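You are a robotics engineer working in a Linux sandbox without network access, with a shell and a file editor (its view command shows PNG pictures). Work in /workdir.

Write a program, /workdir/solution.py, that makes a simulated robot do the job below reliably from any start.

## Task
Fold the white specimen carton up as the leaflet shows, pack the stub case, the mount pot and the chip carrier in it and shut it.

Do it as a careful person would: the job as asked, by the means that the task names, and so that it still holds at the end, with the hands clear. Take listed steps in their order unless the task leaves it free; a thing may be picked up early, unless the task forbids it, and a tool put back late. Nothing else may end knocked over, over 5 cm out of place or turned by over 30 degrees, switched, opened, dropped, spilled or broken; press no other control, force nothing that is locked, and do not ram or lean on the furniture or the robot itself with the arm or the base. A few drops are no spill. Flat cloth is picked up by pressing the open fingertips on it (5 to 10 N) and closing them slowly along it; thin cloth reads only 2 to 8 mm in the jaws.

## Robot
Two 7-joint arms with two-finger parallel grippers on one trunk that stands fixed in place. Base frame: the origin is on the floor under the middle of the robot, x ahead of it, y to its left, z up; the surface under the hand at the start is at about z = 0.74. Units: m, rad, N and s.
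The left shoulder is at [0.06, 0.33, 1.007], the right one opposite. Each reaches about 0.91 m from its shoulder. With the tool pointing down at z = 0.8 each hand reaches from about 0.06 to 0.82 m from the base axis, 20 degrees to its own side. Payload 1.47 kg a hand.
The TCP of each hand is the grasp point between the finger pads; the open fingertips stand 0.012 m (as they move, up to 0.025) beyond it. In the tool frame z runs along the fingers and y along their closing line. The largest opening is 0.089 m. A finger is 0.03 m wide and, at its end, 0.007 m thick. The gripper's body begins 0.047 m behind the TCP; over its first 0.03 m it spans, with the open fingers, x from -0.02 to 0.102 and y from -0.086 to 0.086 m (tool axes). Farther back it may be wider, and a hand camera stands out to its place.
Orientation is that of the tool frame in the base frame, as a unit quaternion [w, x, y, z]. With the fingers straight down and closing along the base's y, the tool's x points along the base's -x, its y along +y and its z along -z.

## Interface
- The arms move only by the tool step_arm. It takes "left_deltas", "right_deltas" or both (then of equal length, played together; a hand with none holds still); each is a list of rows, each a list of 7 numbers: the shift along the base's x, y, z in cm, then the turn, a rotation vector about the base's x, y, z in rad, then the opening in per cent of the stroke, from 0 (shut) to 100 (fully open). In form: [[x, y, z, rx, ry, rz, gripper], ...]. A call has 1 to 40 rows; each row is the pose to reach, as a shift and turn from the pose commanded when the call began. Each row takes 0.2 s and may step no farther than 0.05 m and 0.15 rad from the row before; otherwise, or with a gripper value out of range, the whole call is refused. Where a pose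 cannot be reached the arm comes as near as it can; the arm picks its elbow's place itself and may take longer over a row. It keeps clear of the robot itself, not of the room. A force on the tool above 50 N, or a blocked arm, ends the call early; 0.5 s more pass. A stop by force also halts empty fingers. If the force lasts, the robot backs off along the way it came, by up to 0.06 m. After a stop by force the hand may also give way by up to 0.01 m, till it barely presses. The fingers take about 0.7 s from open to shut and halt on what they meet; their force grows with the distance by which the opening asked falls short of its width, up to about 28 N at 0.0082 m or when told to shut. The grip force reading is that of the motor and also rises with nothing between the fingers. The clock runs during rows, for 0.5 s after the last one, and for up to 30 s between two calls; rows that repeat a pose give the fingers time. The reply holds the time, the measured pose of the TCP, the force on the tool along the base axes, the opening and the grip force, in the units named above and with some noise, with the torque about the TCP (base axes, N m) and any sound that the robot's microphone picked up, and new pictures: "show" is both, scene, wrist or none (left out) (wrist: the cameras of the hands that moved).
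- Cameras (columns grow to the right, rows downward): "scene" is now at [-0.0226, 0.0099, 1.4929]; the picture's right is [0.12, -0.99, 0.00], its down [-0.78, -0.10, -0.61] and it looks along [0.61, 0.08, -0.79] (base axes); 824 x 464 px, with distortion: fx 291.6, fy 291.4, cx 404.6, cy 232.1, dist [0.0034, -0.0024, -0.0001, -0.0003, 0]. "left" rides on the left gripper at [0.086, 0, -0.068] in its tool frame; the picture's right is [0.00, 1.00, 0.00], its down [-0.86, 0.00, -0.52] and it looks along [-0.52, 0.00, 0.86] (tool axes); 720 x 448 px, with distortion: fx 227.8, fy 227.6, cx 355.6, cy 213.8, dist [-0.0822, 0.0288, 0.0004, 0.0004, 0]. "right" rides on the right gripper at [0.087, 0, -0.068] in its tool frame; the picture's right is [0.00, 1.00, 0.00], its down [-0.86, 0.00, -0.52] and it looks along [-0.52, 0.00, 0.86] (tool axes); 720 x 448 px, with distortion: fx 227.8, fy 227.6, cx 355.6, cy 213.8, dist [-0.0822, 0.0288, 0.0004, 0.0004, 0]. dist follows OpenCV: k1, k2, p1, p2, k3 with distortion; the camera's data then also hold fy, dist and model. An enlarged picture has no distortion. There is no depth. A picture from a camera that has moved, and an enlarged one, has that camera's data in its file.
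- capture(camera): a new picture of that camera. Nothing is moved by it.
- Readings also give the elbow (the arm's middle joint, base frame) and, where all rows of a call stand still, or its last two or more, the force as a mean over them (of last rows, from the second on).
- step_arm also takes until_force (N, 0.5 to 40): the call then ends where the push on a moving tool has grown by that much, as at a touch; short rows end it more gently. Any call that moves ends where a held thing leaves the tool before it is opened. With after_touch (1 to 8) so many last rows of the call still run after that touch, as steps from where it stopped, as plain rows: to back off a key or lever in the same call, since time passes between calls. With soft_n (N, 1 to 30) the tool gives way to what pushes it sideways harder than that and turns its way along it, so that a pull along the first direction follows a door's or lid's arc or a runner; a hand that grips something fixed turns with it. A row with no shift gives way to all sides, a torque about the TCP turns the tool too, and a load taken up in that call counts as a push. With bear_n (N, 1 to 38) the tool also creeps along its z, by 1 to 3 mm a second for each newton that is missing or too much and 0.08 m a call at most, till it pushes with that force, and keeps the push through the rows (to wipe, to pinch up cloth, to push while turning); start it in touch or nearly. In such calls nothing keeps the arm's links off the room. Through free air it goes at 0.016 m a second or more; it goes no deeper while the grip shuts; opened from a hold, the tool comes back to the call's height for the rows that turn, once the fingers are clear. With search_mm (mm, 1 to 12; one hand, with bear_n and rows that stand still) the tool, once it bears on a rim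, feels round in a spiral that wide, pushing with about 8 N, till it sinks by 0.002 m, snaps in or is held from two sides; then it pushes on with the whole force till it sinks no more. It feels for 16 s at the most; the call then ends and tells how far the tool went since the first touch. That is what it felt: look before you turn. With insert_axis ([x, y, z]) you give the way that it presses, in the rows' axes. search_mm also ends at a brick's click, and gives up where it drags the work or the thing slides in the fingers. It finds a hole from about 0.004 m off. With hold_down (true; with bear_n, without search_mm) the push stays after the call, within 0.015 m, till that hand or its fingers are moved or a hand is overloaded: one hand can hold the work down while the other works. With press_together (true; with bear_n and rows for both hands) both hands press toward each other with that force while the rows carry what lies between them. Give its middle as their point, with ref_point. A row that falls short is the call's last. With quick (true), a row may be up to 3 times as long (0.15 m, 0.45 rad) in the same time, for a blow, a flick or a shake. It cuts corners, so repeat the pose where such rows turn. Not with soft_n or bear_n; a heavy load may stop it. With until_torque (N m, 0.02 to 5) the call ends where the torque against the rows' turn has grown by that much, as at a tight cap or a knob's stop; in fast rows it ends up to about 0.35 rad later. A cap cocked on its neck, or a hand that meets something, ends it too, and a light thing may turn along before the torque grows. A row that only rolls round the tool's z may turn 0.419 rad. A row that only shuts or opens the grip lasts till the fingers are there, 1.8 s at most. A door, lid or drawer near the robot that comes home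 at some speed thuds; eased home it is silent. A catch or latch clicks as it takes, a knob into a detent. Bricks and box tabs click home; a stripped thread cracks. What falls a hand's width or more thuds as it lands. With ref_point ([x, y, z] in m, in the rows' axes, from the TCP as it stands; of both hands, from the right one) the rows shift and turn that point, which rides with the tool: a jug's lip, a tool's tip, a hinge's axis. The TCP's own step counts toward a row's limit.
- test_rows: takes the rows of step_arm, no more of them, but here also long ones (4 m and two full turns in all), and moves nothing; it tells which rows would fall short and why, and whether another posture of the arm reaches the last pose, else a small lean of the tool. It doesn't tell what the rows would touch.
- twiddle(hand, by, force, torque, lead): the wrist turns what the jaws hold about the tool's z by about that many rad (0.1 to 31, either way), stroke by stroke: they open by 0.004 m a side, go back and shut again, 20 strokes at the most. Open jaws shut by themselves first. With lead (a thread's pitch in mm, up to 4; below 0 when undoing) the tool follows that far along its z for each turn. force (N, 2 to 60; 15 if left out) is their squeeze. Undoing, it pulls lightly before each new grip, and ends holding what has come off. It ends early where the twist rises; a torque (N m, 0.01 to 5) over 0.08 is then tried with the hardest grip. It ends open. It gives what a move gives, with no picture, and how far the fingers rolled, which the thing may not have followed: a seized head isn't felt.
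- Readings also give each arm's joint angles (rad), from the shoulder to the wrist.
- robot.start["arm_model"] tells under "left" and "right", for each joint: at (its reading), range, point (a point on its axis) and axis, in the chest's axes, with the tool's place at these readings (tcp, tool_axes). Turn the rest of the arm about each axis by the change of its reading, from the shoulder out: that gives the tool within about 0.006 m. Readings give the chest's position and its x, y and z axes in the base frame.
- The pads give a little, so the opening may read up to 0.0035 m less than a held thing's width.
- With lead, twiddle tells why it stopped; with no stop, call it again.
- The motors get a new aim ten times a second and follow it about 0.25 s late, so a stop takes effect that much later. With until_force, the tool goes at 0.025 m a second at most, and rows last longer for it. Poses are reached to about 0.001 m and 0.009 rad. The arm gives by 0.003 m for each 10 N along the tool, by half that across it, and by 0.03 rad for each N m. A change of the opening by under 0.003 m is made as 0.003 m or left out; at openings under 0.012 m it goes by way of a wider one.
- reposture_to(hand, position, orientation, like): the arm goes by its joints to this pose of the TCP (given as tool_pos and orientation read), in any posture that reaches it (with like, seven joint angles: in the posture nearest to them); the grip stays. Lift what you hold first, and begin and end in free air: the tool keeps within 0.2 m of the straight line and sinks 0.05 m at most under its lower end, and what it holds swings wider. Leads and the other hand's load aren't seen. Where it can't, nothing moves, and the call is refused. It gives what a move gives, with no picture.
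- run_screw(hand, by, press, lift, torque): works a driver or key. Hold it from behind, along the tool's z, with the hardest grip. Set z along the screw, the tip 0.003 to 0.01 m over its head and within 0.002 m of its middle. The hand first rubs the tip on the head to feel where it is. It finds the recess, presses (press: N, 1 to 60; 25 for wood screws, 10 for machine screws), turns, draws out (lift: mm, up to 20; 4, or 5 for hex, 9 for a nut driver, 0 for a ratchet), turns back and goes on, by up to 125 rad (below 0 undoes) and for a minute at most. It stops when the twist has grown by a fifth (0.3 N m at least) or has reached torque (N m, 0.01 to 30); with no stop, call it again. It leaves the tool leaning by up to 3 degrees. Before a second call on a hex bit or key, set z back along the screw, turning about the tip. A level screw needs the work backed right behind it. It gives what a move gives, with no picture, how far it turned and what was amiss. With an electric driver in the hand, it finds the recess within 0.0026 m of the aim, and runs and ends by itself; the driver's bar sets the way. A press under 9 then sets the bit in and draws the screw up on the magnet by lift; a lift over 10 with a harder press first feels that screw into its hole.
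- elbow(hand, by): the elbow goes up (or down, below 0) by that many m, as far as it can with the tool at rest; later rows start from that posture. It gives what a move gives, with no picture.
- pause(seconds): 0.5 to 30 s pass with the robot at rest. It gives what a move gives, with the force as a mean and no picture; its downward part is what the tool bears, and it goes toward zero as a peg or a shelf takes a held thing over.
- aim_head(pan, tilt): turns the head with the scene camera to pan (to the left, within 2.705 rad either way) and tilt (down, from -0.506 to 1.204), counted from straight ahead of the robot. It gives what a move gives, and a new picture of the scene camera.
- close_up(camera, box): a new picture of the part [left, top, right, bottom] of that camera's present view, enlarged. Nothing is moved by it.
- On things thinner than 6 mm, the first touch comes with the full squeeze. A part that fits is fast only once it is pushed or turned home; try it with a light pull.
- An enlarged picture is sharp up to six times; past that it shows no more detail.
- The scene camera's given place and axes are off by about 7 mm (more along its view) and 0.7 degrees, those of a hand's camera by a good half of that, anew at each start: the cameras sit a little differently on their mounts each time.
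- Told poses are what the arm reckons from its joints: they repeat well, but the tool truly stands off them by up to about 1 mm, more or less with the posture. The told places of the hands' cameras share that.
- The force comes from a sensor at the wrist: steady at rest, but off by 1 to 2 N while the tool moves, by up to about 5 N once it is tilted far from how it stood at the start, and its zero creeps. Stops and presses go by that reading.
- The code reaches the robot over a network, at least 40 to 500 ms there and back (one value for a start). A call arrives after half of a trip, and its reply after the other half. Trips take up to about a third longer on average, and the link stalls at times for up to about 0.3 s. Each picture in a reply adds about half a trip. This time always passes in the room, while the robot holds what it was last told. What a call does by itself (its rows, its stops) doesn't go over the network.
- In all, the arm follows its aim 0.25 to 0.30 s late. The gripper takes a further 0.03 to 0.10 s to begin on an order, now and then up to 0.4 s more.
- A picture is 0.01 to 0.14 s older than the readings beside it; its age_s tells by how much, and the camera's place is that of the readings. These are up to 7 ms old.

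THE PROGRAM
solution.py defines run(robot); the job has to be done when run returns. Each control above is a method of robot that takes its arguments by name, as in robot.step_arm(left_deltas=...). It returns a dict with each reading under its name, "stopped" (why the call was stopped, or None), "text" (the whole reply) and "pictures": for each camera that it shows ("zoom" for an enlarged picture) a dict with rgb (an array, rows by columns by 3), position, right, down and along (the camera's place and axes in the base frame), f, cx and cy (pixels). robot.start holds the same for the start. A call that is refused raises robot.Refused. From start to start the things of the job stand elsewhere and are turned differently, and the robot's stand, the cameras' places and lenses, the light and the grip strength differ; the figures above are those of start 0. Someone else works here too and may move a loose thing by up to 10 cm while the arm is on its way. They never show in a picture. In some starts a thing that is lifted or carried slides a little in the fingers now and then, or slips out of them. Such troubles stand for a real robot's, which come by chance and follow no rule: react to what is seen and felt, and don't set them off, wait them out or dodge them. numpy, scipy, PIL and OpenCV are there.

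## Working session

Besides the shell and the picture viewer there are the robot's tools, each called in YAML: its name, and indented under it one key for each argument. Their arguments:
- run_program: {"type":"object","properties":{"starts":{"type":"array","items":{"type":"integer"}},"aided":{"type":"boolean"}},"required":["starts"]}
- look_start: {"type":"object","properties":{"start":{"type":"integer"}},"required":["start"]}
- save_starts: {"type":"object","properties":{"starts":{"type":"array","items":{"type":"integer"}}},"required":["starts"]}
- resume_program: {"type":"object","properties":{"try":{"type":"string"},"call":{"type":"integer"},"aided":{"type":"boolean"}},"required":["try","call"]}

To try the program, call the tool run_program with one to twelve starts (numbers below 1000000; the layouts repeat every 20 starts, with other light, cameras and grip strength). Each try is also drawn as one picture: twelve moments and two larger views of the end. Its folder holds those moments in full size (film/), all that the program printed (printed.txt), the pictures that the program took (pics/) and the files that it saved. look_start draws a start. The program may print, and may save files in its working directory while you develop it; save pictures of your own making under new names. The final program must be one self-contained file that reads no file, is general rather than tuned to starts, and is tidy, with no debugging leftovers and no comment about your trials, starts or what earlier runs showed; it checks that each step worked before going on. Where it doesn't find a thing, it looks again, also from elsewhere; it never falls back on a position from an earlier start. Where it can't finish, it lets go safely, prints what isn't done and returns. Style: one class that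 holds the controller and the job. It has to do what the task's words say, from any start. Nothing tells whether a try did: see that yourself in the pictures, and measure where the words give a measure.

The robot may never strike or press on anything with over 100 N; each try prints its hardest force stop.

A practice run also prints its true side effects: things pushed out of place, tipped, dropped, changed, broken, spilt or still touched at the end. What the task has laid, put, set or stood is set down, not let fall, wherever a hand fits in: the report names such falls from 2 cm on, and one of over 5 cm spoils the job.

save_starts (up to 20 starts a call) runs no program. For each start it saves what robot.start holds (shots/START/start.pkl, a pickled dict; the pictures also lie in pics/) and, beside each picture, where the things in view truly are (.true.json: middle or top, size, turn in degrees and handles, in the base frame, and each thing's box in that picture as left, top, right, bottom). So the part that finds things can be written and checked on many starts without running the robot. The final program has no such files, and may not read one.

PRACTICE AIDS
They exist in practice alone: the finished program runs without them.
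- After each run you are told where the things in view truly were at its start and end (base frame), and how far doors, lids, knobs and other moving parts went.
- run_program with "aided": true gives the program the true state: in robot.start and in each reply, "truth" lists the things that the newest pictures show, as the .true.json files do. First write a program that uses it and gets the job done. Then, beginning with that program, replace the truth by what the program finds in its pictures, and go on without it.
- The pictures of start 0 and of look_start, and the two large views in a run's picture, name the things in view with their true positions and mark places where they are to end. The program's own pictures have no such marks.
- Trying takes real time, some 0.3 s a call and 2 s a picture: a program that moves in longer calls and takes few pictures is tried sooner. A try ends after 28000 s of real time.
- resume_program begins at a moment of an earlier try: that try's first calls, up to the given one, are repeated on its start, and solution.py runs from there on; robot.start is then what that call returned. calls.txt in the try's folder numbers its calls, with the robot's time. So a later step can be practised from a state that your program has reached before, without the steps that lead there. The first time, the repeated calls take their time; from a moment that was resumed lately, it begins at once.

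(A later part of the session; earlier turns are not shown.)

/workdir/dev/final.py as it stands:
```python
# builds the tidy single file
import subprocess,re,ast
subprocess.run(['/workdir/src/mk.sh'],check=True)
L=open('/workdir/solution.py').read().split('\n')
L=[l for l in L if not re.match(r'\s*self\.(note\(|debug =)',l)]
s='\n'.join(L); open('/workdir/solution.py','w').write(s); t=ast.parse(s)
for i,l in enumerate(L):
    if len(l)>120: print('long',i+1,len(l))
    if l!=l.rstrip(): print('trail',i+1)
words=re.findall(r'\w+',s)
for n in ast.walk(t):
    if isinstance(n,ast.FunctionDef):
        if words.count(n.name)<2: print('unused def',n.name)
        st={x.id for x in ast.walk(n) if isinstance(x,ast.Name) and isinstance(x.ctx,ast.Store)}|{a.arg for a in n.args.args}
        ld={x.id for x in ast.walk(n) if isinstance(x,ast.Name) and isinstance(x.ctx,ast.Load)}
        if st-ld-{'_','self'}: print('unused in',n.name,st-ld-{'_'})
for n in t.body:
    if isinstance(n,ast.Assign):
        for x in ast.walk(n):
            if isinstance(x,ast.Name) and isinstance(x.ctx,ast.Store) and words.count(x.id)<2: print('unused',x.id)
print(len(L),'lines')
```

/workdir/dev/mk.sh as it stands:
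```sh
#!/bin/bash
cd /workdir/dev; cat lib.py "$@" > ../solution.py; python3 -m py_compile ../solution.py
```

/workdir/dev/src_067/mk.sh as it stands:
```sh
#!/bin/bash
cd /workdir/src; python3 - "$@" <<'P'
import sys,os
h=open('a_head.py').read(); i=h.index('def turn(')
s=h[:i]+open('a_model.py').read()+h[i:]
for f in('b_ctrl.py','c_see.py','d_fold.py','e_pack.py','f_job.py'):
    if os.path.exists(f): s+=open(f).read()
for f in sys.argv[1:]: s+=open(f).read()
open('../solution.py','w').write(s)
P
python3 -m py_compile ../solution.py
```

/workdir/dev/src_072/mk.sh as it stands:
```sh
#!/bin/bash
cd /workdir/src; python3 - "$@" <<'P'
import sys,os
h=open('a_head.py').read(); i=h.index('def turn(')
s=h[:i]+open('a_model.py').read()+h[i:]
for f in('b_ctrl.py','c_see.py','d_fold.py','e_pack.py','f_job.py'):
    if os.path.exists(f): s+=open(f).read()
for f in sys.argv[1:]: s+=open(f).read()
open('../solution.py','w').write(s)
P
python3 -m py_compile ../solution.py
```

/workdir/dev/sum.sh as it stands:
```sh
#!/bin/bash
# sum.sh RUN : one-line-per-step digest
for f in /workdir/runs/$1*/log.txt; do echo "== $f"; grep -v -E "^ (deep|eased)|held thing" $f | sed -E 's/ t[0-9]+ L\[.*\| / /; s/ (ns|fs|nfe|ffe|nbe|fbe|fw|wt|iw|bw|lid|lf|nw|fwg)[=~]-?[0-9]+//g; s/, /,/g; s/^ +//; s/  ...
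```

run_program:
  starts: [251000,12,3,17]
  aided: true

```text
start 251000: the program ran to its end; ended at 947 s after 449 calls; force stops 0; side effects: none; picture: runs/083_start251000/film.png
truly, at the start (base frame, m): white specimen carton middle [0.503, -0.01, 0.741], turned 0.0 degrees; stub case middle [0.767, 0.145, 0.75], turned -102.0 degrees; white specimen carton inside top [0.503, -0.008, 0.743], turned 0.0 degrees; mount pot middle [0.737, -0.027, 0.75], turned -111.0 degrees; chip carrier middle [0.727, -0.148, 0.749], turned 54.0 degrees; white specimen carton left front ear middle [0.398, -0.117, 0.741], turned to -0.0 degrees (shut 90.0, open 0.0); white specimen carton inner wall middle [0.503, -0.17, 0.741], turned to 0.0 degrees (shut 90.0, open 0.0); white specimen carton wall top middle [0.503, -0.143, 0.741], turned to 0.0 degrees (shut 90.0, open 0.0); white specimen carton front wall middle [0.503, -0.116, 0.741], turned to -0.0 degrees (shut 90.0, open 0.0); white specimen carton left back ear middle [0.398, 0.095, 0.741], turned to 0.0 degrees (shut 90.0, open 0.0); white specimen carton left lid wing middle [0.407, 0.199, 0.741], turned to 0.0 degrees (shut 90.0, open 0.0); white specimen carton left side middle [0.397, -0.01, 0.741], turned to -0.0 degrees (shut 90.0, open 0.0); white specimen carton right front ear middle [0.609, -0.117, 0.741], turned to -0.0 degrees (shut 90.0, open 0.0); white specimen carton back wall middle [0.503, 0.096, 0.741], turned to 0.0 degrees (shut 90.0, open 0.0); white specimen carton lid middle [0.503, 0.196, 0.741], turned to 0.0 degrees (shut 90.0, open 0.0); white specimen carton lid flap middle [0.503, 0.292, 0.741], turned to -0.0 degrees (shut 90.0, open 0.0)
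truly, at the end (base frame, m): white specimen carton middle [0.499, -0.098, 0.741], turned 3.0 degrees; stub case middle [0.464, -0.098, 0.753], turned -87.0 degrees; white specimen carton inside top [0.499, -0.097, 0.743], turned 3.0 degrees; mount pot middle [0.53, -0.067, 0.753], turned -73.0 degrees; chip carrier middle [0.533, -0.121, 0.752], turned 93.0 degrees; white specimen carton left front ear middle [0.45, -0.179, 0.766], turned to 89.6 degrees (shut 90.0, open 0.0); white specimen carton wall top middle [0.503, -0.177, 0.789], turned to 91.6 degrees (shut 90.0, open 0.0); white specimen carton front wall middle [0.503, -0.18, 0.766], turned to 89.4 degrees (shut 90.0, open 0.0); white specimen carton inner wall middle [0.503, -0.173, 0.766], turned to 87.6 degrees (shut 90.0, open 0.0); white specimen carton lid flap middle [0.502, -0.169, 0.77], turned to 87.1 degrees (shut 90.0, open 0.0); white specimen carton left side middle [0.417, -0.103, 0.766], turned to 89.4 degrees (shut 90.0, open 0.0); white specimen carton left lid wing middle [0.422, -0.098, 0.771], turned to 90.6 degrees (shut 90.0, open 0.0); white specimen carton right front ear middle [0.555, -0.174, 0.766], turned to 89.6 degrees (shut 90.0, open 0.0); white specimen carton lid middle [0.498, -0.091, 0.79], turned to 92.4 degrees (shut 90.0, open 0.0); white specimen carton left back ear middle [0.44, -0.023, 0.766], turned to 90.1 degrees (shut 90.0, open 0.0); new target middle [0.69, -0.42, 0.759], turned -90.0 degrees
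truly, parts that move: white specimen carton left front ear turns from 90 (shut) to 0 (open) degrees: -0 at the start, -2 to 156.6 on the way, 89.6 at the end; white specimen carton inner wall turns from 90 (shut) to 0 (open) degrees: 0 at the start, 0 to 120.2 on the way, 87.6 at the end; white specimen carton wall top turns from 90 (shut) to 0 (open) degrees: 0 at the start, -0.1 to 92.3 on the way, 91.6 at the end; white specimen carton front wall turns from 90 (shut) to 0 (open) degrees: -0 at the start, -1.7 to 93.9 on the way, 89.4 at the end; white specimen carton left back ear turns from 90 (shut) to 0 (open) degrees: 0 at the start, -2 to 172 on the way, 90.1 at the end; white specimen carton left lid wing turns from 90 (shut) to 0 (open) degrees: 0 at the start, -0.1 to 168.9 on the way, 90.6 at the end; white specimen carton left side turns from 90 (shut) to 0 (open) degrees: -0 at the start, -0 to 135.5 on the way, 89.4 at the end; white specimen carton right front ear turns from 90 (shut) to 0 (open) degrees: -0 at the start, -3.7 to 157.4 on the way, 89.6 at the end
pack the chip carrier: the chip carrier has slipped out
The carton is packed and shut.

start 12: the program ran to its end; ended at 759 s after 434 calls; force stops 0; side effects: none; picture: runs/083_start12/film.png
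truly, at the start (base frame, m): white specimen carton middle [0.556, -0.089, 0.741], turned 9.0 degrees; stub case middle [0.758, 0.096, 0.75], turned -9.0 degrees; white specimen carton inside top [0.555, -0.087, 0.743], turned 9.0 degrees; mount pot middle [0.733, -0.07, 0.75], turned -20.0 degrees; chip carrier middle [0.752, 0.028, 0.749], turned 171.0 degrees; white specimen carton left lid wing middle [0.428, 0.102, 0.741], turned to 0.0 degrees (shut 90.0, open 0.0); white specimen carton lid flap middle [0.507, 0.209, 0.741], turned to 0.0 degrees (shut 90.0, open 0.0); white specimen carton lid middle [0.522, 0.114, 0.741], turned to 0.0 degrees (shut 90.0, open 0.0); white specimen carton left back ear middle [0.435, -0.002, 0.741], turned to 0.0 degrees (shut 90.0, open 0.0); white specimen carton right lid wing middle [0.616, 0.133, 0.741], turned to 0.0 degrees (shut 90.0, open 0.0); white specimen carton left front ear middle [0.469, -0.212, 0.741], turned to -0.0 degrees (shut 90.0, open 0.0); white specimen carton back wall middle [0.539, 0.015, 0.741], turned to 0.0 degrees (shut 90.0, open 0.0); white specimen carton left side middle [0.451, -0.106, 0.741], turned to -0.0 degrees (shut 90.0, open 0.0); white specimen carton front wall middle [0.573, -0.194, 0.741], turned to -0.0 degrees (shut 90.0, open 0.0); white specimen carton wall top middle [0.577, -0.221, 0.741], turned to 0.0 degrees (shut 90.0, open 0.0); white specimen carton inner wall middle [0.581, -0.247, 0.741], turned to 0.0 degrees (shut 90.0, open 0.0)
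truly, at the end (base frame, m): white specimen carton middle [0.499, -0.099, 0.741], turned 3.0 degrees; stub case middle [0.465, -0.099, 0.753], turned 93.0 degrees; white specimen carton inside top [0.499, -0.097, 0.743], turned 3.0 degrees; mount pot middle [0.531, -0.067, 0.753], turned -2.0 degrees; chip carrier middle [0.534, -0.125, 0.752], turned -87.0 degrees; white specimen carton wall top middle [0.503, -0.177, 0.789], turned to 94.5 degrees (shut 90.0, open 0.0); white specimen carton front wall middle [0.503, -0.181, 0.766], turned to 89.4 degrees (shut 90.0, open 0.0); white specimen carton inner wall middle [0.502, -0.174, 0.765], turned to 84.7 degrees (shut 90.0, open 0.0); white specimen carton lid flap middle [0.502, -0.169, 0.768], turned to 86.2 degrees (shut 90.0, open 0.0); white specimen carton left side middle [0.417, -0.103, 0.766], turned to 89.7 degrees (shut 90.0, open 0.0); white specimen carton left lid wing middle [0.422, -0.098, 0.77], turned to 90.2 degrees (shut 90.0, open 0.0); white specimen carton right front ear middle [0.555, -0.175, 0.766], turned to 89.6 degrees (shut 90.0, open 0.0); white specimen carton lid middle [0.499, -0.092, 0.788], turned to 93.5 degrees (shut 90.0, open 0.0); white specimen carton left back ear middle [0.441, -0.023, 0.766], turned to 89.4 degrees (shut 90.0, open 0.0); new target middle [0.69, -0.42, 0.759], turned -90.0 degrees; white specimen carton right lid wing middle [0.575, -0.091, 0.77], turned to 90.3 degrees (shut 90.0, open 0.0)
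truly, parts that move: white specimen carton left lid wing turns from 90 (shut) to 0 (open) degrees: 0 at the start, -0.1 to 171.7 on the way, 90.2 at the end; white specimen carton lid flap turns from 90 (shut) to 0 (open) degrees: 0 at the start, 0 to 136.2 on the way, 86.2 at the end; white specimen carton lid turns from 90 (shut) to 0 (open) degrees: 0 at the start, -0.2 to 93.5 on the way, 93.5 at the end; white specimen carton left back ear turns from 90 (shut) to 0 (open) degrees: 0 at the start, -2.5 to 172 on the way, 89.4 at the end; white specimen carton right lid wing turns from 90 (shut) to 0 (open) degrees: 0 at the start, 0 to 170.6 on the way, 90.3 at the end; white specimen carton left front ear turns from 90 (shut) to 0 (open) degrees: -0 at the start, -2.5 to 156.8 on the way, 89.6 at the end; white specimen carton back wall turns from 90 (shut) to 0 (open) degrees: 0 at the start, -1.5 to 90.9 on the way, 87.4 at the end; white specimen carton left side turns from 90 (shut) to 0 (open) degrees: -0 at the start, -0 to 135.9 on the way, 89.7 at the end
The carton is packed and shut.

start 3: the program ran to its end; ended at 738 s after 433 calls; force stops 0; side effects: none; picture: runs/083_start3/film.png
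truly, at the start (base frame, m): white specimen carton middle [0.518, -0.119, 0.741], turned 33.0 degrees; stub case middle [0.626, 0.115, 0.75], turned 6.0 degrees; white specimen carton inside top [0.517, -0.118, 0.743], turned 33.0 degrees; mount pot middle [0.694, 0.001, 0.75], turned -157.0 degrees; chip carrier middle [0.739, -0.104, 0.749], turned 53.0 degrees; white specimen carton right lid wing middle [0.484, 0.108, 0.741], turned to 0.0 degrees (shut 90.0, open 0.0); white specimen carton lid flap middle [0.354, 0.134, 0.741], turned to 0.0 degrees (shut 90.0, open 0.0); white specimen carton lid middle [0.406, 0.054, 0.741], turned to 0.0 degrees (shut 90.0, open 0.0); white specimen carton left side middle [0.429, -0.177, 0.741], turned to 0.0 degrees (shut 90.0, open 0.0); white specimen carton right back ear middle [0.549, 0.026, 0.741], turned to 0.0 degrees (shut 90.0, open 0.0); white specimen carton left front ear middle [0.488, -0.267, 0.741], turned to -0.0 degrees (shut 90.0, open 0.0); white specimen carton left lid wing middle [0.324, 0.004, 0.741], turned to 0.0 degrees (shut 90.0, open 0.0); white specimen carton back wall middle [0.46, -0.031, 0.741], turned to 0.0 degrees (shut 90.0, open 0.0); white specimen carton left back ear middle [0.372, -0.089, 0.741], turned to 0.0 degrees (shut 90.0, open 0.0); white specimen carton front wall middle [0.576, -0.208, 0.741], turned to -0.0 degrees (shut 90.0, open 0.0); white specimen carton wall top middle [0.59, -0.231, 0.741], turned to 0.0 degrees (shut 90.0, open 0.0)
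truly, at the end (base frame, m): white specimen carton middle [0.449, -0.065, 0.741], turned 3.0 degrees; stub case middle [0.413, -0.067, 0.753], turned 93.0 degrees; white specimen carton inside top [0.448, -0.064, 0.743], turned 3.0 degrees; mount pot middle [0.48, -0.032, 0.753], turned -164.0 degrees; chip carrier middle [0.483, -0.086, 0.752], turned 3.0 degrees; white specimen carton wall top middle [0.453, -0.144, 0.789], turned to 92.9 degrees (shut 90.0, open 0.0); white specimen carton front wall middle [0.453, -0.147, 0.766], turned to 89.4 degrees (shut 90.0, open 0.0); white specimen carton inner wall middle [0.452, -0.14, 0.765], turned to 86.2 degrees (shut 90.0, open 0.0); white specimen carton lid flap middle [0.452, -0.136, 0.769], turned to 87.0 degrees (shut 90.0, open 0.0); white specimen carton right front ear middle [0.505, -0.141, 0.766], turned to 89.6 degrees (shut 90.0, open 0.0); white specimen carton left side middle [0.367, -0.07, 0.766], turned to 89.6 degrees (shut 90.0, open 0.0); white specimen carton left lid wing middle [0.371, -0.065, 0.771], turned to 87.8 degrees (shut 90.0, open 0.0); white specimen carton lid middle [0.448, -0.058, 0.789], turned to 92.7 degrees (shut 90.0, open 0.0); new target middle [0.64, -0.47, 0.759], turned -90.0 degrees; white specimen carton right lid wing middle [0.525, -0.057, 0.771], turned to 91.8 degrees (shut 90.0, open 0.0); white specimen carton left back ear middle [0.39, 0.009, 0.766], turned to 91.0 degrees (shut 90.0, open 0.0)
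truly, parts that move: white specimen carton right lid wing turns from 90 (shut) to 0 (open) degrees: 0 at the start, 0 to 172 on the way, 91.8 at the end; white specimen carton lid flap turns from 90 (shut) to 0 (open) degrees: 0 at the start, 0 to 136.3 on the way, 87 at the end; white specimen carton lid turns from 90 (shut) to 0 (open) degrees: 0 at the start, -0.3 to 92.7 on the way, 92.7 at the end; white specimen carton left side turns from 90 (shut) to 0 (open) degrees: 0 at the start, 0 to 135.9 on the way, 89.6 at the end; white specimen carton right back ear turns from 90 (shut) to 0 (open) degrees: 0 at the start, -2.6 to 172 on the way, 91.2 at the end; white specimen carton left front ear turns from 90 (shut) to 0 (open) degrees: -0 at the start, -2.6 to 156.7 on the way, 89.6 at the end; white specimen carton left lid wing turns from 90 (shut) to 0 (open) degrees: 0 at the start, -0.1 to 166.6 on the way, 87.8 at the end; white specimen carton back wall turns from 90 (shut) to 0 (open) degrees: 0 at the start, -1.4 to 90.8 on the way, 87.6 at the end
The carton is packed and shut.

start 17: the program ran to its end; ended at 759 s after 420 calls; force stops 0; side effects: none; picture: runs/083_start17/film.png
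truly, at the start (base frame, m): white specimen carton middle [0.55, -0.048, 0.741], turned 7.0 degrees; stub case middle [0.736, 0.12, 0.75], turned -154.0 degrees; white specimen carton inside top [0.55, -0.046, 0.743], turned 7.0 degrees; mount pot middle [0.735, 0.031, 0.75], turned -167.0 degrees; chip carrier middle [0.762, -0.096, 0.749], turned 130.0 degrees; white specimen carton left lid wing middle [0.429, 0.148, 0.741], turned to 0.0 degrees (shut 90.0, open 0.0); white specimen carton left front ear middle [0.459, -0.168, 0.741], turned to -0.0 degrees (shut 90.0, open 0.0); white specimen carton lid middle [0.525, 0.157, 0.741], turned to 0.0 degrees (shut 90.0, open 0.0); white specimen carton left back ear middle [0.433, 0.043, 0.741], turned to 0.0 degrees (shut 90.0, open 0.0); white specimen carton left side middle [0.446, -0.061, 0.741], turned to -0.0 degrees (shut 90.0, open 0.0); white specimen carton lid flap middle [0.512, 0.252, 0.741], turned to -0.0 degrees (shut 90.0, open 0.0); white specimen carton back wall middle [0.537, 0.057, 0.741], turned to 0.0 degrees (shut 90.0, open 0.0); white specimen carton front wall middle [0.564, -0.153, 0.741], turned to -0.0 degrees (shut 90.0, open 0.0); white specimen carton wall top middle [0.567, -0.18, 0.741], turned to 0.0 degrees (shut 90.0, open 0.0); white specimen carton inner wall middle [0.571, -0.207, 0.741], turned to 0.0 degrees (shut 90.0, open 0.0); white specimen carton right lid wing middle [0.619, 0.172, 0.741], turned to 0.0 degrees (shut 90.0, open 0.0)
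truly, at the end (base frame, m): white specimen carton middle [0.501, -0.099, 0.741], turned 3.0 degrees; stub case middle [0.467, -0.098, 0.753], turned -87.0 degrees; white specimen carton inside top [0.501, -0.097, 0.743], turned 3.0 degrees; mount pot middle [0.534, -0.07, 0.753], turned 171.0 degrees; chip carrier middle [0.535, -0.122, 0.752], turned -177.0 degrees; white specimen carton left front ear middle [0.453, -0.18, 0.766], turned to 89.6 degrees (shut 90.0, open 0.0); white specimen carton wall top middle [0.506, -0.177, 0.789], turned to 91.1 degrees (shut 90.0, open 0.0); white specimen carton front wall middle [0.506, -0.181, 0.766], turned to 89.4 degrees (shut 90.0, open 0.0); white specimen carton inner wall middle [0.505, -0.173, 0.766], turned to 88.0 degrees (shut 90.0, open 0.0); white specimen carton lid flap middle [0.505, -0.169, 0.768], turned to 86.5 degrees (shut 90.0, open 0.0); white specimen carton left side middle [0.42, -0.103, 0.766], turned to 89.4 degrees (shut 90.0, open 0.0); white specimen carton left lid wing middle [0.424, -0.099, 0.77], turned to 88.6 degrees (shut 90.0, open 0.0); white specimen carton right front ear middle [0.558, -0.174, 0.766], turned to 89.6 degrees (shut 90.0, open 0.0); white specimen carton lid middle [0.501, -0.092, 0.789], turned to 93.2 degrees (shut 90.0, open 0.0); white specimen carton left back ear middle [0.442, -0.024, 0.766], turned to 89.4 degrees (shut 90.0, open 0.0); new target middle [0.69, -0.42, 0.759], turned -90.0 degrees
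truly, parts that move: white specimen carton left lid wing turns from 90 (shut) to 0 (open) degrees: 0 at the start, -0.1 to 167.9 on the way, 88.6 at the end; white specimen carton left front ear turns from 90 (shut) to 0 (open) degrees: -0 at the start, -1.7 to 156.6 on the way, 89.6 at the end; white specimen carton lid turns from 90 (shut) to 0 (open) degrees: 0 at the start, -0.3 to 93.2 on the way, 93.2 at the end; white specimen carton left back ear turns from 90 (shut) to 0 (open) degrees: 0 at the start, -1.7 to 172 on the way, 89.4 at the end; white specimen carton left side turns from 90 (shut) to 0 (open) degrees: -0 at the start, -0 to 135.4 on the way, 89.4 at the end; white specimen carton lid flap turns from 90 (shut) to 0 (open) degrees: -0 at the start, -0 to 135.1 on the way, 86.5 at the end; white specimen carton back wall turns from 90 (shut) to 0 (open) degrees: 0 at the start, -1.6 to 90.9 on the way, 87.4 at the end; white specimen carton front wall turns from 90 (shut) to 0 (open) degrees: -0 at the start, -2.4 to 96.2 on the way, 89.4 at the end
The carton is packed and shut.
```

```bash
cd /workdir; dev/sum.sh 083 | grep -E "^==|near wing|s flap|near side" | cut -c1-520; dev/sum.sh 083_start251000 | grep "chip" | cut -c1-1800
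```

```text
== /workdir/runs/083_start12/log.txt
# fold the near side c83|fit r12 q1.00 [-0.7,-0.8,-0.0]|fit r13 q0.99 [-0.6,-1.0,-0.2]|angle r14 near side 70 true 71.7|near side c111 -1,-1,-0.2
# fold the lid's near wing c259|costs 6.9 0.7 [495. -98. 3.] c259 1,-2,0.4|fit r30 q0.89 [-0.5,-1.1,-0.3]|dragged c273 5,-2,0.6|fit r31 q0.91 [-0.3,-1.1,-0.1]|costs 0.8 0.7 [495. -98. 3.] c276 -0,-1,-0.1|fit r32 q0.99 [-0.6,-1.6,-0.2]|fit r33 q0.98 [-0.5,-1.8,-0.2]|angle r34 near wing 89 true 90.4|near wing c302 -1,-2,-0.2
# fold the lid's flap c302|fit r35 q0.94 [-0.7,-1.0,-0.1]|fit r36 q0.96 [-0.6,-1.3,-0.2]|angle r37 flap 73 true 70.7|flap c330 -2,-2,-0.1
== /workdir/runs/083_start17/log.txt
# fold the near side c68|fit r10 q1.00 [-0.2,-0.7,0.0]|fit r11 q0.97 [-0.3,-0.2,-0.3]|angle r12 near side 70 true 71.4|near side c96 -1,-1,-0.2
# fold the lid's near wing c247|costs 7.1 1.1 [495. -98. 3.] c247 1,-1,0.7|fit r28 q0.93 [-0.8,-1.2,-0.3]|dragged c261 8,-2,1.0|fit r29 q0.88 [-0.5,-1.1,-0.2]|fit r30 q0.88 [-0.5,-1.1,-0.2]|costs 0.8 0.8 [495. -98. 3.] c264 -0,-1,-0.2|fit r31 q0.99 [-0.8,-1.6,-0.4]|fit r32 q0.98 [-1.9,-1.9,-0.5]|angle r33 near wing 88 true 88.7|near wing c290 -2,-2,-0.5
# fold the lid's flap c290|fit r34 q0.95 [-1.6,-0.9,-0.3]|fit r35 q0.96 [-0.7,-1.3,-0.2]|angle r36 flap 73 true 70.3|flap c318 -2,-2,-0.2
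== /workdir/runs/083_start251000/log.txt
# fold the near side c68|fit r10 q1.00 [-0.1,-0.2,-0.1]|fit r11 q1.00 [-0.1,-0.5,-0.1]|angle r12 near side 71 true 72.4|near side c96 -1,-1,-0.2
# fold the lid's near wing c247|costs 6.9 1.1 [495. -98. 3.] c247 1,-1,0.6|fit r28 q0.89 [0.1,-1.0,-0.1]|dragged c263 5,1,0.3|fit r29 q0.86 [-0.0,-0.6,-0.1]|costs 0.8 0.8 [495. -98. 3.] c266 -0,-1,-0.1|fit r30 q0.99 [0.2,-0.8,-0.2]|fit r31 q0.99 [0.2,-1.1,-0.2]|angle r32 near wing 90 true 90.7|near wing c292 -0,-1,-0.1
# fold the lid's flap c292|fit r33 q0.93 [-0.2,-0.7,-0.1]|fit r34 q0.98 [0.0,-0.5,-0.2]|slid over c313 0,-1,-0.2|angle r35 flap 74 true 72.4|flap c326 -1,-2,0.1
== /workdir/runs/083_start3/log.txt
# fold the near side c83|fit r12 q1.00 [0.4,-0.2,-0.1]|fit r13 q1.00 [0.9,-0.4,-0.1]|angle r14 near side 71 true 71.6|near side c111 1,-1,-0.3
# fold the lid's near wing c259|costs 6.6 0.6 [445. -66. 3.] c259 1,-1,0.6|fit r30 q0.82 [0.3,-0.9,0.1]|dragged c273 5,-2,0.5|fit r31 q0.91 [0.2,-0.7,-0.1]|costs 0.6 0.6 [445. -66. 3.] c276 0,-1,-0.1|fit r32 q0.96 [0.3,-1.2,-0.1]|fit r33 q0.98 [0.4,-1.2,-0.0]|angle r34 near wing 88 true 87.8|near wing c302 1,-1,-0.1
# fold the lid's flap c302|fit r35 q0.92 [0.4,-0.3,0.0]|fit r36 q0.96 [0.6,-0.7,0.0]|angle r37 flap 73 true 70.9|flap c330 -0,-1,0.1
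# find the blank and lay it out c0|fit r1 q1.00 [-8.1,-4.5,0.2]|table c8 -8,-4,0.3|fit r2 q1.00 [0.1,-0.3,-0.1]|spot r3 stub [0.2,-0.8,-0.0] tilt 0 2 0.9|spot r3 moun [0.2,-1.1,0.0] tilt 0 2 0.6|spot r3 chip [0.0,-2.0,-0.9] tilt 0 2 0.7|costs 10.6 1.1 [495. -98. 3.] c27 0,-0,-0.1|fit r4 q1.00 [0.1,-0.4,-0.1]|dragged c39 5,8,-0.6|fit r5 q1.00 [-0.0,-0.8,-0.1]|fit r6 q1.00 [-0.0,-0.8,-0.1]|costs 2.3 1.1 [495. -98. 3.] c42 -0,-1,-0.1
# pack the chip carrier c371|fit r46 q0.99 [-0.0,0.7,-0.0]|spot r47 chip [-0.7,-1.2,1.6] tilt 0 2 1.0|seen [-1. 1.] c378 0,1,-0.0|spot r48 chip [-0.8,-1.1,-0.8] tilt 0 2 0.7|seen [-0. 0.] c380 0,1,-0.0|gripped c383 0,1,-0.0|FAILED the chip carrier has slipped out c386 -0,1,-0.0|fit r49 q0.99 [0.8,0.3,0.3]|spot r50 stub [3.6,-2.4,0.1] tilt 0 2 1.5|spot r50 moun [2.0,-1.9,0.0] tilt 0 2 0.6|spot r50 chip [-0.3,-1.2,-0.6] tilt 0 2 0.6|fit r51 q0.98 [0.0,0.5,0.0]|spot r52 chip [-0.7,-0.6,0.8] tilt 0 2 0.8|seen [-0. 1.] c398 0,0,-0.0|spot r53 chip [-0.6,-0.7,0.5] tilt 0 2 0.8|seen [ 0. -0.] c400 0,0,-0.0|gripped c403 0,0,-0.0|beside c405 0,0,-0.0|fit r54 q0.99 [0.4,-0.1,0.1]|down c409 0,-0,0.1|spot r55 chip [-0.1,-3.5,0.4] tilt 0 2 1.1|packed c412 0,-0,0.1
```

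```bash
cd /workdir; grep -E "^c(30[7-9]|31[0-9]|320) " runs/083_start251000/trace.txt | cut -c1-150; echo; grep -E "^c(31[7-9]|32[0-3]) " runs/083_start12/trace.txt | cut -c1-150; echo; grep -E "^c(28[3-9]|29[0-3]) " runs/054_start12/trace.txt | cut -c1-150
```

```text
c308 t653.7 L[0.0,333.5,8.3] F[-0.2,-0.1,-0.2] w0.0 R[0.3,142.0,2.4] F[-0.5,-1.7,30.3] w0.0 
c309 t655.9 L[-0.6,333.2,-0.6] F[0.1,-0.3,0.3] w0.0 R[0.3,142.0,2.4] F[-0.2,-1.8,29.9] w0.0 until=2
c310 t657.9 L[1.3,331.6,-0.7] F[-2.6,8.8,8.0] w0.0 R[0.3,142.0,2.4] F[0.0,-1.7,29.8] w0.0 
c311 t659.5 L[1.3,331.8,-0.7] F[-2.6,14.4,8.7] w0.0 R[0.4,142.0,2.4] F[-0.1,-1.8,29.9] w0.0 bear_=14
c312 t664.5 L[-0.4,229.1,26.3] F[0.0,0.7,-0.4] w0.0 R[0.3,142.0,2.4] F[-0.4,-1.9,30.2] w0.0 bear_=14
c313 t667.3 L[-0.2,308.9,27.0] F[0.1,-0.3,0.3] w0.0 R[0.4,142.0,2.4] F[-0.3,-1.7,30.1] w0.0 
c314 t668.8 L[0.4,332.7,7.7] F[0.1,-0.3,0.3] w0.0 R[0.4,142.0,2.4] F[-0.5,-1.7,30.2] w0.0 
c315 t671.0 L[0.1,332.5,-0.7] F[-0.0,-0.3,0.3] w0.0 R[0.4,142.0,2.4] F[-0.2,-1.5,29.8] w0.0 until=2
c316 t673.0 L[1.4,328.7,-0.6] F[-1.1,3.3,6.3] w0.0 R[0.4,142.0,2.4] F[-0.1,-1.5,29.8] w0.0 
c317 t674.6 L[1.5,327.5,-0.7] F[-2.6,12.2,8.5] w0.0 R[0.4,142.0,2.4] F[-0.1,-1.7,29.8] w0.0 bear_=14
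c318 t679.7 L[0.9,312.4,29.2] F[-2.2,11.1,8.4] w0.0 R[0.4,141.8,2.4] F[-0.1,-2.0,30.0] w0.0 bear_=14
c319 t681.3 L[0.6,335.4,26.6] F[-0.1,-0.4,0.2] w0.0 R[0.4,141.8,2.3] F[-0.4,-2.2,30.3] w0.0 
c320 t687.9 L[-0.4,266.7,17.7] F[0.0,2.5,2.1] w0.0 R[0.4,141.8,2.3] F[-0.3,-2.1,30.2] w0.0 

c318 t553.3 L[0.5,333.3,7.9] F[-0.1,0.0,0.1] w0.0 R[0.1,142.1,1.8] F[-0.8,-3.2,30.7] w0.0 
c319 t555.2 L[-0.2,332.7,-0.6] F[-0.2,-0.1,0.3] w0.0 R[0.1,142.1,1.8] F[-0.6,-3.2,30.1] w0.0 until=2
c320 t556.9 L[1.7,328.8,-0.8] F[-1.5,3.6,6.2] w0.0 R[0.1,142.1,1.8] F[-0.6,-3.1,30.0] w0.0 
c321 t558.2 L[1.8,327.2,-0.8] F[-2.8,12.2,8.4] w0.0 R[0.1,142.1,1.8] F[-0.6,-3.2,30.0] w0.0 bear_=14
c322 t562.8 L[1.9,312.4,28.9] F[-2.2,10.7,7.4] w0.0 R[0.1,142.1,1.8] F[-0.5,-3.3,29.9] w0.0 bear_=14
c323 t564.1 L[0.6,335.3,27.0] F[-0.1,0.0,0.1] w0.0 R[0.1,142.1,1.8] F[-0.8,-3.5,30.5] w0.0 

c283 t493.7 L[-0.4,333.3,8.4] F[-0.2,-0.1,0.2] w0.0 R[-0.0,141.4,1.7] F[-0.7,-2.1,29.6] w0.0 
c284 t495.1 L[-0.6,332.9,-0.8] F[-0.1,0.1,0.0] w0.0 R[-0.0,141.4,1.7] F[-0.6,-2.1,29.2] w0.0 until=2
c285 t496.8 L[0.6,332.7,-0.7] F[-3.5,8.5,7.2] w0.0 R[-0.0,141.4,1.7] F[-0.4,-2.3,29.2] w0.0 
c286 t498.1 L[0.6,332.6,-0.7] F[-3.6,13.4,7.8] w0.0 R[-0.0,141.3,1.7] F[-0.4,-2.3,29.2] w0.0 bear_=14
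c287 t502.7 L[0.2,228.7,26.4] F[-0.4,0.4,0.0] w0.0 R[0.1,141.4,1.7] F[-0.7,-2.2,29.3] w0.0 bear_=14
c288 t504.3 L[-0.3,332.9,8.1] F[-0.3,-0.2,0.0] w0.0 R[-0.0,141.3,1.7] F[-0.6,-2.5,29.5] w0.0 
c289 t505.7 L[-0.2,333.1,-0.8] F[-0.1,0.0,0.4] w0.0 R[-0.0,141.4,1.7] F[-0.6,-2.0,29.2] w0.0 until=2
c290 t507.4 L[0.4,332.8,-0.8] F[-3.1,9.7,7.1] w0.0 R[-0.0,141.4,1.7] F[-0.5,-2.2,29.1] w0.0 
c291 t508.6 L[1.3,327.2,-0.9] F[-3.0,7.8,6.6] w0.0 R[-0.0,141.4,1.7] F[-0.5,-2.2,29.2] w0.0 bear_=14
c292 t513.3 L[1.1,312.1,29.4] F[-3.4,11.2,8.0] w0.0 R[-0.0,141.3,1.7] F[-0.5,-2.3,29.2] w0.0 bear_=14
c293 t515.4 L[0.7,334.2,26.2] F[-0.3,0.0,0.2] w0.0 R[-0.0,141.4,1.7] F[-0.7,-2.3,29.3] w0.0 
```

```bash
cd /workdir; python3 dev/final.py; cp solution.py dev/final_084.py; diff dev/final_077.py solution.py; ls runs | grep -c -E "start(411000|422003|433009|444010|455012|466014|477017|488001|499002|510004|521005|532006)$"
```

```text
unused def __init__
1292 lines
667,669c667,671
<             self.move(hand, [self.shifted(hand, shift) for shift in arc], **push)
<             if (self.tip(hand) - hinge) @ out > length / 4:
<                 self.move(hand, [self.shifted(hand, 30 * out)], step=10)
---
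>             try:
>                 self.move(hand, [self.shifted(hand, shift) for shift in arc], **push)
>             finally:  # a finger that slides over the edge ends close to the other hand, so it always backs out
>                 came = (self.tip(hand) - hinge) @ out > length / 4
>                 self.move(hand, [self.shifted(hand, (30 if came else 80) * out)], step=10)
670a673
>             if came:
705a709,711
>         edge = point(hinge) + length * point(out)
>         if -6 < self.on_map(self.support, self.to_world([edge]))[0] < 14:  # the table's edge would be in the way
>             self.lay_out()
708c714
<         self.travel(hand, np.add(hinge, np.multiply(out, length + 10)), tool(camera))
---
>         self.travel(hand, edge + 10 * point(out), tool(camera))
0
```

run_program:
  starts: [411000,422003,433009,444010,455012,466014,477017,488001,499002,510004]

```text
start 411000: the program ran to its end; ended at 729 s after 420 calls; force stops 0; side effects: none; picture: runs/084_start411000/film.png
truly, at the start (base frame, m): white specimen carton middle [0.503, -0.01, 0.741], turned 0.0 degrees; stub case middle [0.767, 0.145, 0.75], turned -102.0 degrees; white specimen carton inside top [0.503, -0.008, 0.743], turned 0.0 degrees; mount pot middle [0.737, -0.027, 0.75], turned -111.0 degrees; chip carrier middle [0.727, -0.148, 0.749], turned 54.0 degrees; white specimen carton left lid wing middle [0.407, 0.199, 0.741], turned to 0.0 degrees (shut 90.0, open 0.0); white specimen carton lid middle [0.503, 0.196, 0.741], turned to 0.0 degrees (shut 90.0, open 0.0); white specimen carton left front ear middle [0.398, -0.117, 0.741], turned to -0.0 degrees (shut 90.0, open 0.0); white specimen carton left back ear middle [0.398,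 0.095, 0.741], turned to 0.0 degrees (shut 90.0, open 0.0); white specimen carton inner wall middle [0.503, -0.17, 0.741], turned to 0.0 degrees (shut 90.0, open 0.0); white specimen carton wall top middle [0.503, -0.143, 0.741], turned to 0.0 degrees (shut 90.0, open 0.0); white specimen carton front wall middle [0.503, -0.116, 0.741], turned to -0.0 degrees (shut 90.0, open 0.0); white specimen carton back wall middle [0.503, 0.096, 0.741], turned to 0.0 degrees (shut 90.0, open 0.0); white specimen carton lid flap middle [0.503, 0.292, 0.741], turned to -0.0 degrees (shut 90.0, open 0.0); white specimen carton left side middle [0.397, -0.01, 0.741], turned to -0.0 degrees (shut 90.0, open 0.0); white specimen carton right lid wing middle [0.598, 0.199, 0.741], turned to 0.0 degrees (shut 90.0, open 0.0)
truly, at the end (base frame, m): white specimen carton middle [0.497, -0.097, 0.741], turned 2.0 degrees; stub case middle [0.462, -0.097, 0.753], turned -88.0 degrees; white specimen carton inside top [0.497, -0.095, 0.743], turned 2.0 degrees; mount pot middle [0.528, -0.065, 0.753], turned -75.0 degrees; chip carrier middle [0.532, -0.121, 0.752], turned 92.0 degrees; white specimen carton left front ear middle [0.447, -0.177, 0.766], turned to 89.6 degrees (shut 90.0, open 0.0); white specimen carton wall top middle [0.5, -0.176, 0.789], turned to 93.5 degrees (shut 90.0, open 0.0); white specimen carton front wall middle [0.5, -0.179, 0.766], turned to 89.4 degrees (shut 90.0, open 0.0); white specimen carton inner wall middle [0.5, -0.172, 0.765], turned to 85.6 degrees (shut 90.0, open 0.0); white specimen carton lid flap middle [0.5, -0.167, 0.769], turned to 86.7 degrees (shut 90.0, open 0.0); white specimen carton left side middle [0.415, -0.1, 0.766], turned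 to 89.6 degrees (shut 90.0, open 0.0); white specimen carton left lid wing middle [0.42, -0.096, 0.77], turned to 89.2 degrees (shut 90.0, open 0.0); white specimen carton right front ear middle [0.552, -0.174, 0.766], turned to 89.6 degrees (shut 90.0, open 0.0); white specimen carton lid middle [0.497, -0.09, 0.789], turned to 92.9 degrees (shut 90.0, open 0.0); white specimen carton left back ear middle [0.439, -0.021, 0.766], turned to 90.2 degrees (shut 90.0, open 0.0); new target middle [0.69, -0.42, 0.759], turned -90.0 degrees
truly, parts that move: white specimen carton left lid wing turns from 90 (shut) to 0 (open) degrees: 0 at the start, -0.1 to 169.2 on the way, 89.2 at the end; white specimen carton lid turns from 90 (shut) to 0 (open) degrees: 0 at the start, -0.5 to 92.9 on the way, 92.9 at the end; white specimen carton left front ear turns from 90 (shut) to 0 (open) degrees: -0 at the start, -2.8 to 156.7 on the way, 89.6 at the end; white specimen carton left back ear turns from 90 (shut) to 0 (open) degrees: 0 at the start, -2.7 to 172 on the way, 90.2 at the end; white specimen carton inner wall turns from 90 (shut) to 0 (open) degrees: 0 at the start, 0 to 109.1 on the way, 85.6 at the end; white specimen carton wall top turns from 90 (shut) to 0 (open) degrees: 0 at the start, -0.2 to 97.7 on the way, 93.5 at the end; white specimen carton front wall turns from 90 (shut) to 0 (open) degrees: -0 at the start, -1.3 to 90.9 on the way, 89.4 at the end; white specimen carton back wall turns from 90 (shut) to 0 (open) degrees: 0 at the start, -1.5 to 90.8 on the way, 87.5 at the end
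The carton is packed and shut.

start 422003: the program ran to its end; ended at 742 s after 433 calls; force stops 0; side effects: none; picture: runs/084_start422003/film.png
truly, at the start (base frame, m): white specimen carton middle [0.518, -0.119, 0.741], turned 33.0 degrees; stub case middle [0.626, 0.115, 0.75], turned 6.0 degrees; white specimen carton inside top [0.517, -0.118, 0.743], turned 33.0 degrees; mount pot middle [0.694, 0.001, 0.75], turned -157.0 degrees; chip carrier middle [0.739, -0.104, 0.749], turned 53.0 degrees; white specimen carton right lid wing middle [0.484, 0.108, 0.741], turned to 0.0 degrees (shut 90.0, open 0.0); white specimen carton lid middle [0.406, 0.054, 0.741], turned to 0.0 degrees (shut 90.0, open 0.0); white specimen carton left side middle [0.429, -0.177, 0.741], turned to 0.0 degrees (shut 90.0, open 0.0); white specimen carton lid flap middle [0.354, 0.134, 0.741], turned to 0.0 degrees (shut 90.0, open 0.0); white specimen carton left front ear middle [0.488, -0.267, 0.741], turned to -0.0 degrees (shut 90.0, open 0.0); white specimen carton left back ear middle [0.372, -0.089, 0.741], turned to 0.0 degrees (shut 90.0, open 0.0); white specimen carton right back ear middle [0.549, 0.026, 0.741], turned to 0.0 degrees (shut 90.0, open 0.0); white specimen carton back wall middle [0.46, -0.031, 0.741], turned to 0.0 degrees (shut 90.0, open 0.0); white specimen carton left lid wing middle [0.324, 0.004, 0.741], turned to 0.0 degrees (shut 90.0, open 0.0); white specimen carton front wall middle [0.576, -0.208, 0.741], turned to -0.0 degrees (shut 90.0, open 0.0); white specimen carton wall top middle [0.59, -0.231, 0.741], turned to 0.0 degrees (shut 90.0, open 0.0)
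truly, at the end (base frame, m): white specimen carton middle [0.446, -0.065, 0.741], turned 3.0 degrees; stub case middle [0.411, -0.065, 0.753], turned 92.0 degrees; white specimen carton inside top [0.446, -0.063, 0.743], turned 3.0 degrees; mount pot middle [0.477, -0.032, 0.753], turned -155.0 degrees; chip carrier middle [0.481, -0.089, 0.752], turned 3.0 degrees; white specimen carton wall top middle [0.45, -0.143, 0.789], turned to 92.9 degrees (shut 90.0, open 0.0); white specimen carton front wall middle [0.45, -0.147, 0.766], turned to 89.4 degrees (shut 90.0, open 0.0); white specimen carton inner wall middle [0.45, -0.139, 0.765], turned to 86.2 degrees (shut 90.0, open 0.0); white specimen carton lid flap middle [0.45, -0.135, 0.769], turned to 86.9 degrees (shut 90.0, open 0.0); white specimen carton right front ear middle [0.502, -0.141, 0.766], turned to 89.6 degrees (shut 90.0, open 0.0); white specimen carton left side middle [0.365, -0.069, 0.766], turned to 89.5 degrees (shut 90.0, open 0.0); white specimen carton left lid wing middle [0.369, -0.064, 0.771], turned to 90.0 degrees (shut 90.0, open 0.0); white specimen carton lid middle [0.446, -0.058, 0.789], turned to 92.7 degrees (shut 90.0, open 0.0); new target middle [0.64, -0.47, 0.759], turned -90.0 degrees; white specimen carton left back ear middle [0.388, 0.01, 0.766], turned to 90.7 degrees (shut 90.0, open 0.0); white specimen carton right lid wing middle [0.523, -0.057, 0.771], turned to 90.7 degrees (shut 90.0, open 0.0)
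truly, parts that move: white specimen carton right lid wing turns from 90 (shut) to 0 (open) degrees: 0 at the start, 0 to 171.8 on the way, 90.7 at the end; white specimen carton lid turns from 90 (shut) to 0 (open) degrees: 0 at the start, -0.3 to 92.7 on the way, 92.7 at the end; white specimen carton left side turns from 90 (shut) to 0 (open) degrees: 0 at the start, 0 to 136 on the way, 89.5 at the end; white specimen carton lid flap turns from 90 (shut) to 0 (open) degrees: 0 at the start, 0 to 137.5 on the way, 86.9 at the end; white specimen carton left front ear turns from 90 (shut) to 0 (open) degrees: -0 at the start, -2.7 to 157.1 on the way, 89.6 at the end; white specimen carton left back ear turns from 90 (shut) to 0 (open) degrees: 0 at the start, -2.7 to 172 on the way, 90.7 at the end; white specimen carton right back ear turns from 90 (shut) to 0 (open) degrees: 0 at the start, -3.8 to 172 on the way, 90.7 at the end; white specimen carton back wall turns from 90 (shut) to 0 (open) degrees: 0 at the start, -1.4 to 90.9 on the way, 87.5 at the end
The carton is packed and shut.

start 433009: the program ran to its end; ended at 691 s after 403 calls; force stops 0; side effects: none; picture: runs/084_start433009/film.png
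truly, at the start (base frame, m): white specimen carton middle [0.355, -0.035, 0.741], turned -12.0 degrees; stub case middle [0.541, 0.024, 0.75], turned -11.0 degrees; white specimen carton inside top [0.355, -0.033, 0.743], turned -12.0 degrees; mount pot middle [0.546, 0.26, 0.75], turned -21.0 degrees; chip carrier middle [0.566, 0.138, 0.749], turned 62.0 degrees; white specimen carton right front ear middle [0.437, -0.161, 0.741], turned to -0.0 degrees (shut 90.0, open 0.0); white specimen carton right side middle [0.458, -0.056, 0.741], turned to -0.0 degrees (shut 90.0, open 0.0); white specimen carton front wall middle [0.334, -0.138, 0.741], turned to -0.0 degrees (shut 90.0, open 0.0); white specimen carton wall top middle [0.328, -0.165, 0.741], turned to 0.0 degrees (shut 90.0, open 0.0); white specimen carton inner wall middle [0.323, -0.191, 0.741], turned to 0.0 degrees (shut 90.0, open 0.0); white specimen carton right back ear middle [0.479, 0.047, 0.741], turned to 0.0 degrees (shut 90.0, open 0.0); white specimen carton back wall middle [0.376, 0.069, 0.741], turned to 0.0 degrees (shut 90.0, open 0.0); white specimen carton left front ear middle [0.23, -0.119, 0.741], turned to -0.0 degrees (shut 90.0, open 0.0); white specimen carton left side middle [0.251, -0.013, 0.741], turned to -0.0 degrees (shut 90.0, open 0.0); white specimen carton lid flap middle [0.416, 0.261, 0.741], turned to -0.0 degrees (shut 90.0, open 0.0); white specimen carton left lid wing middle [0.304, 0.19, 0.741], turned to 0.0 degrees (shut 90.0, open 0.0)
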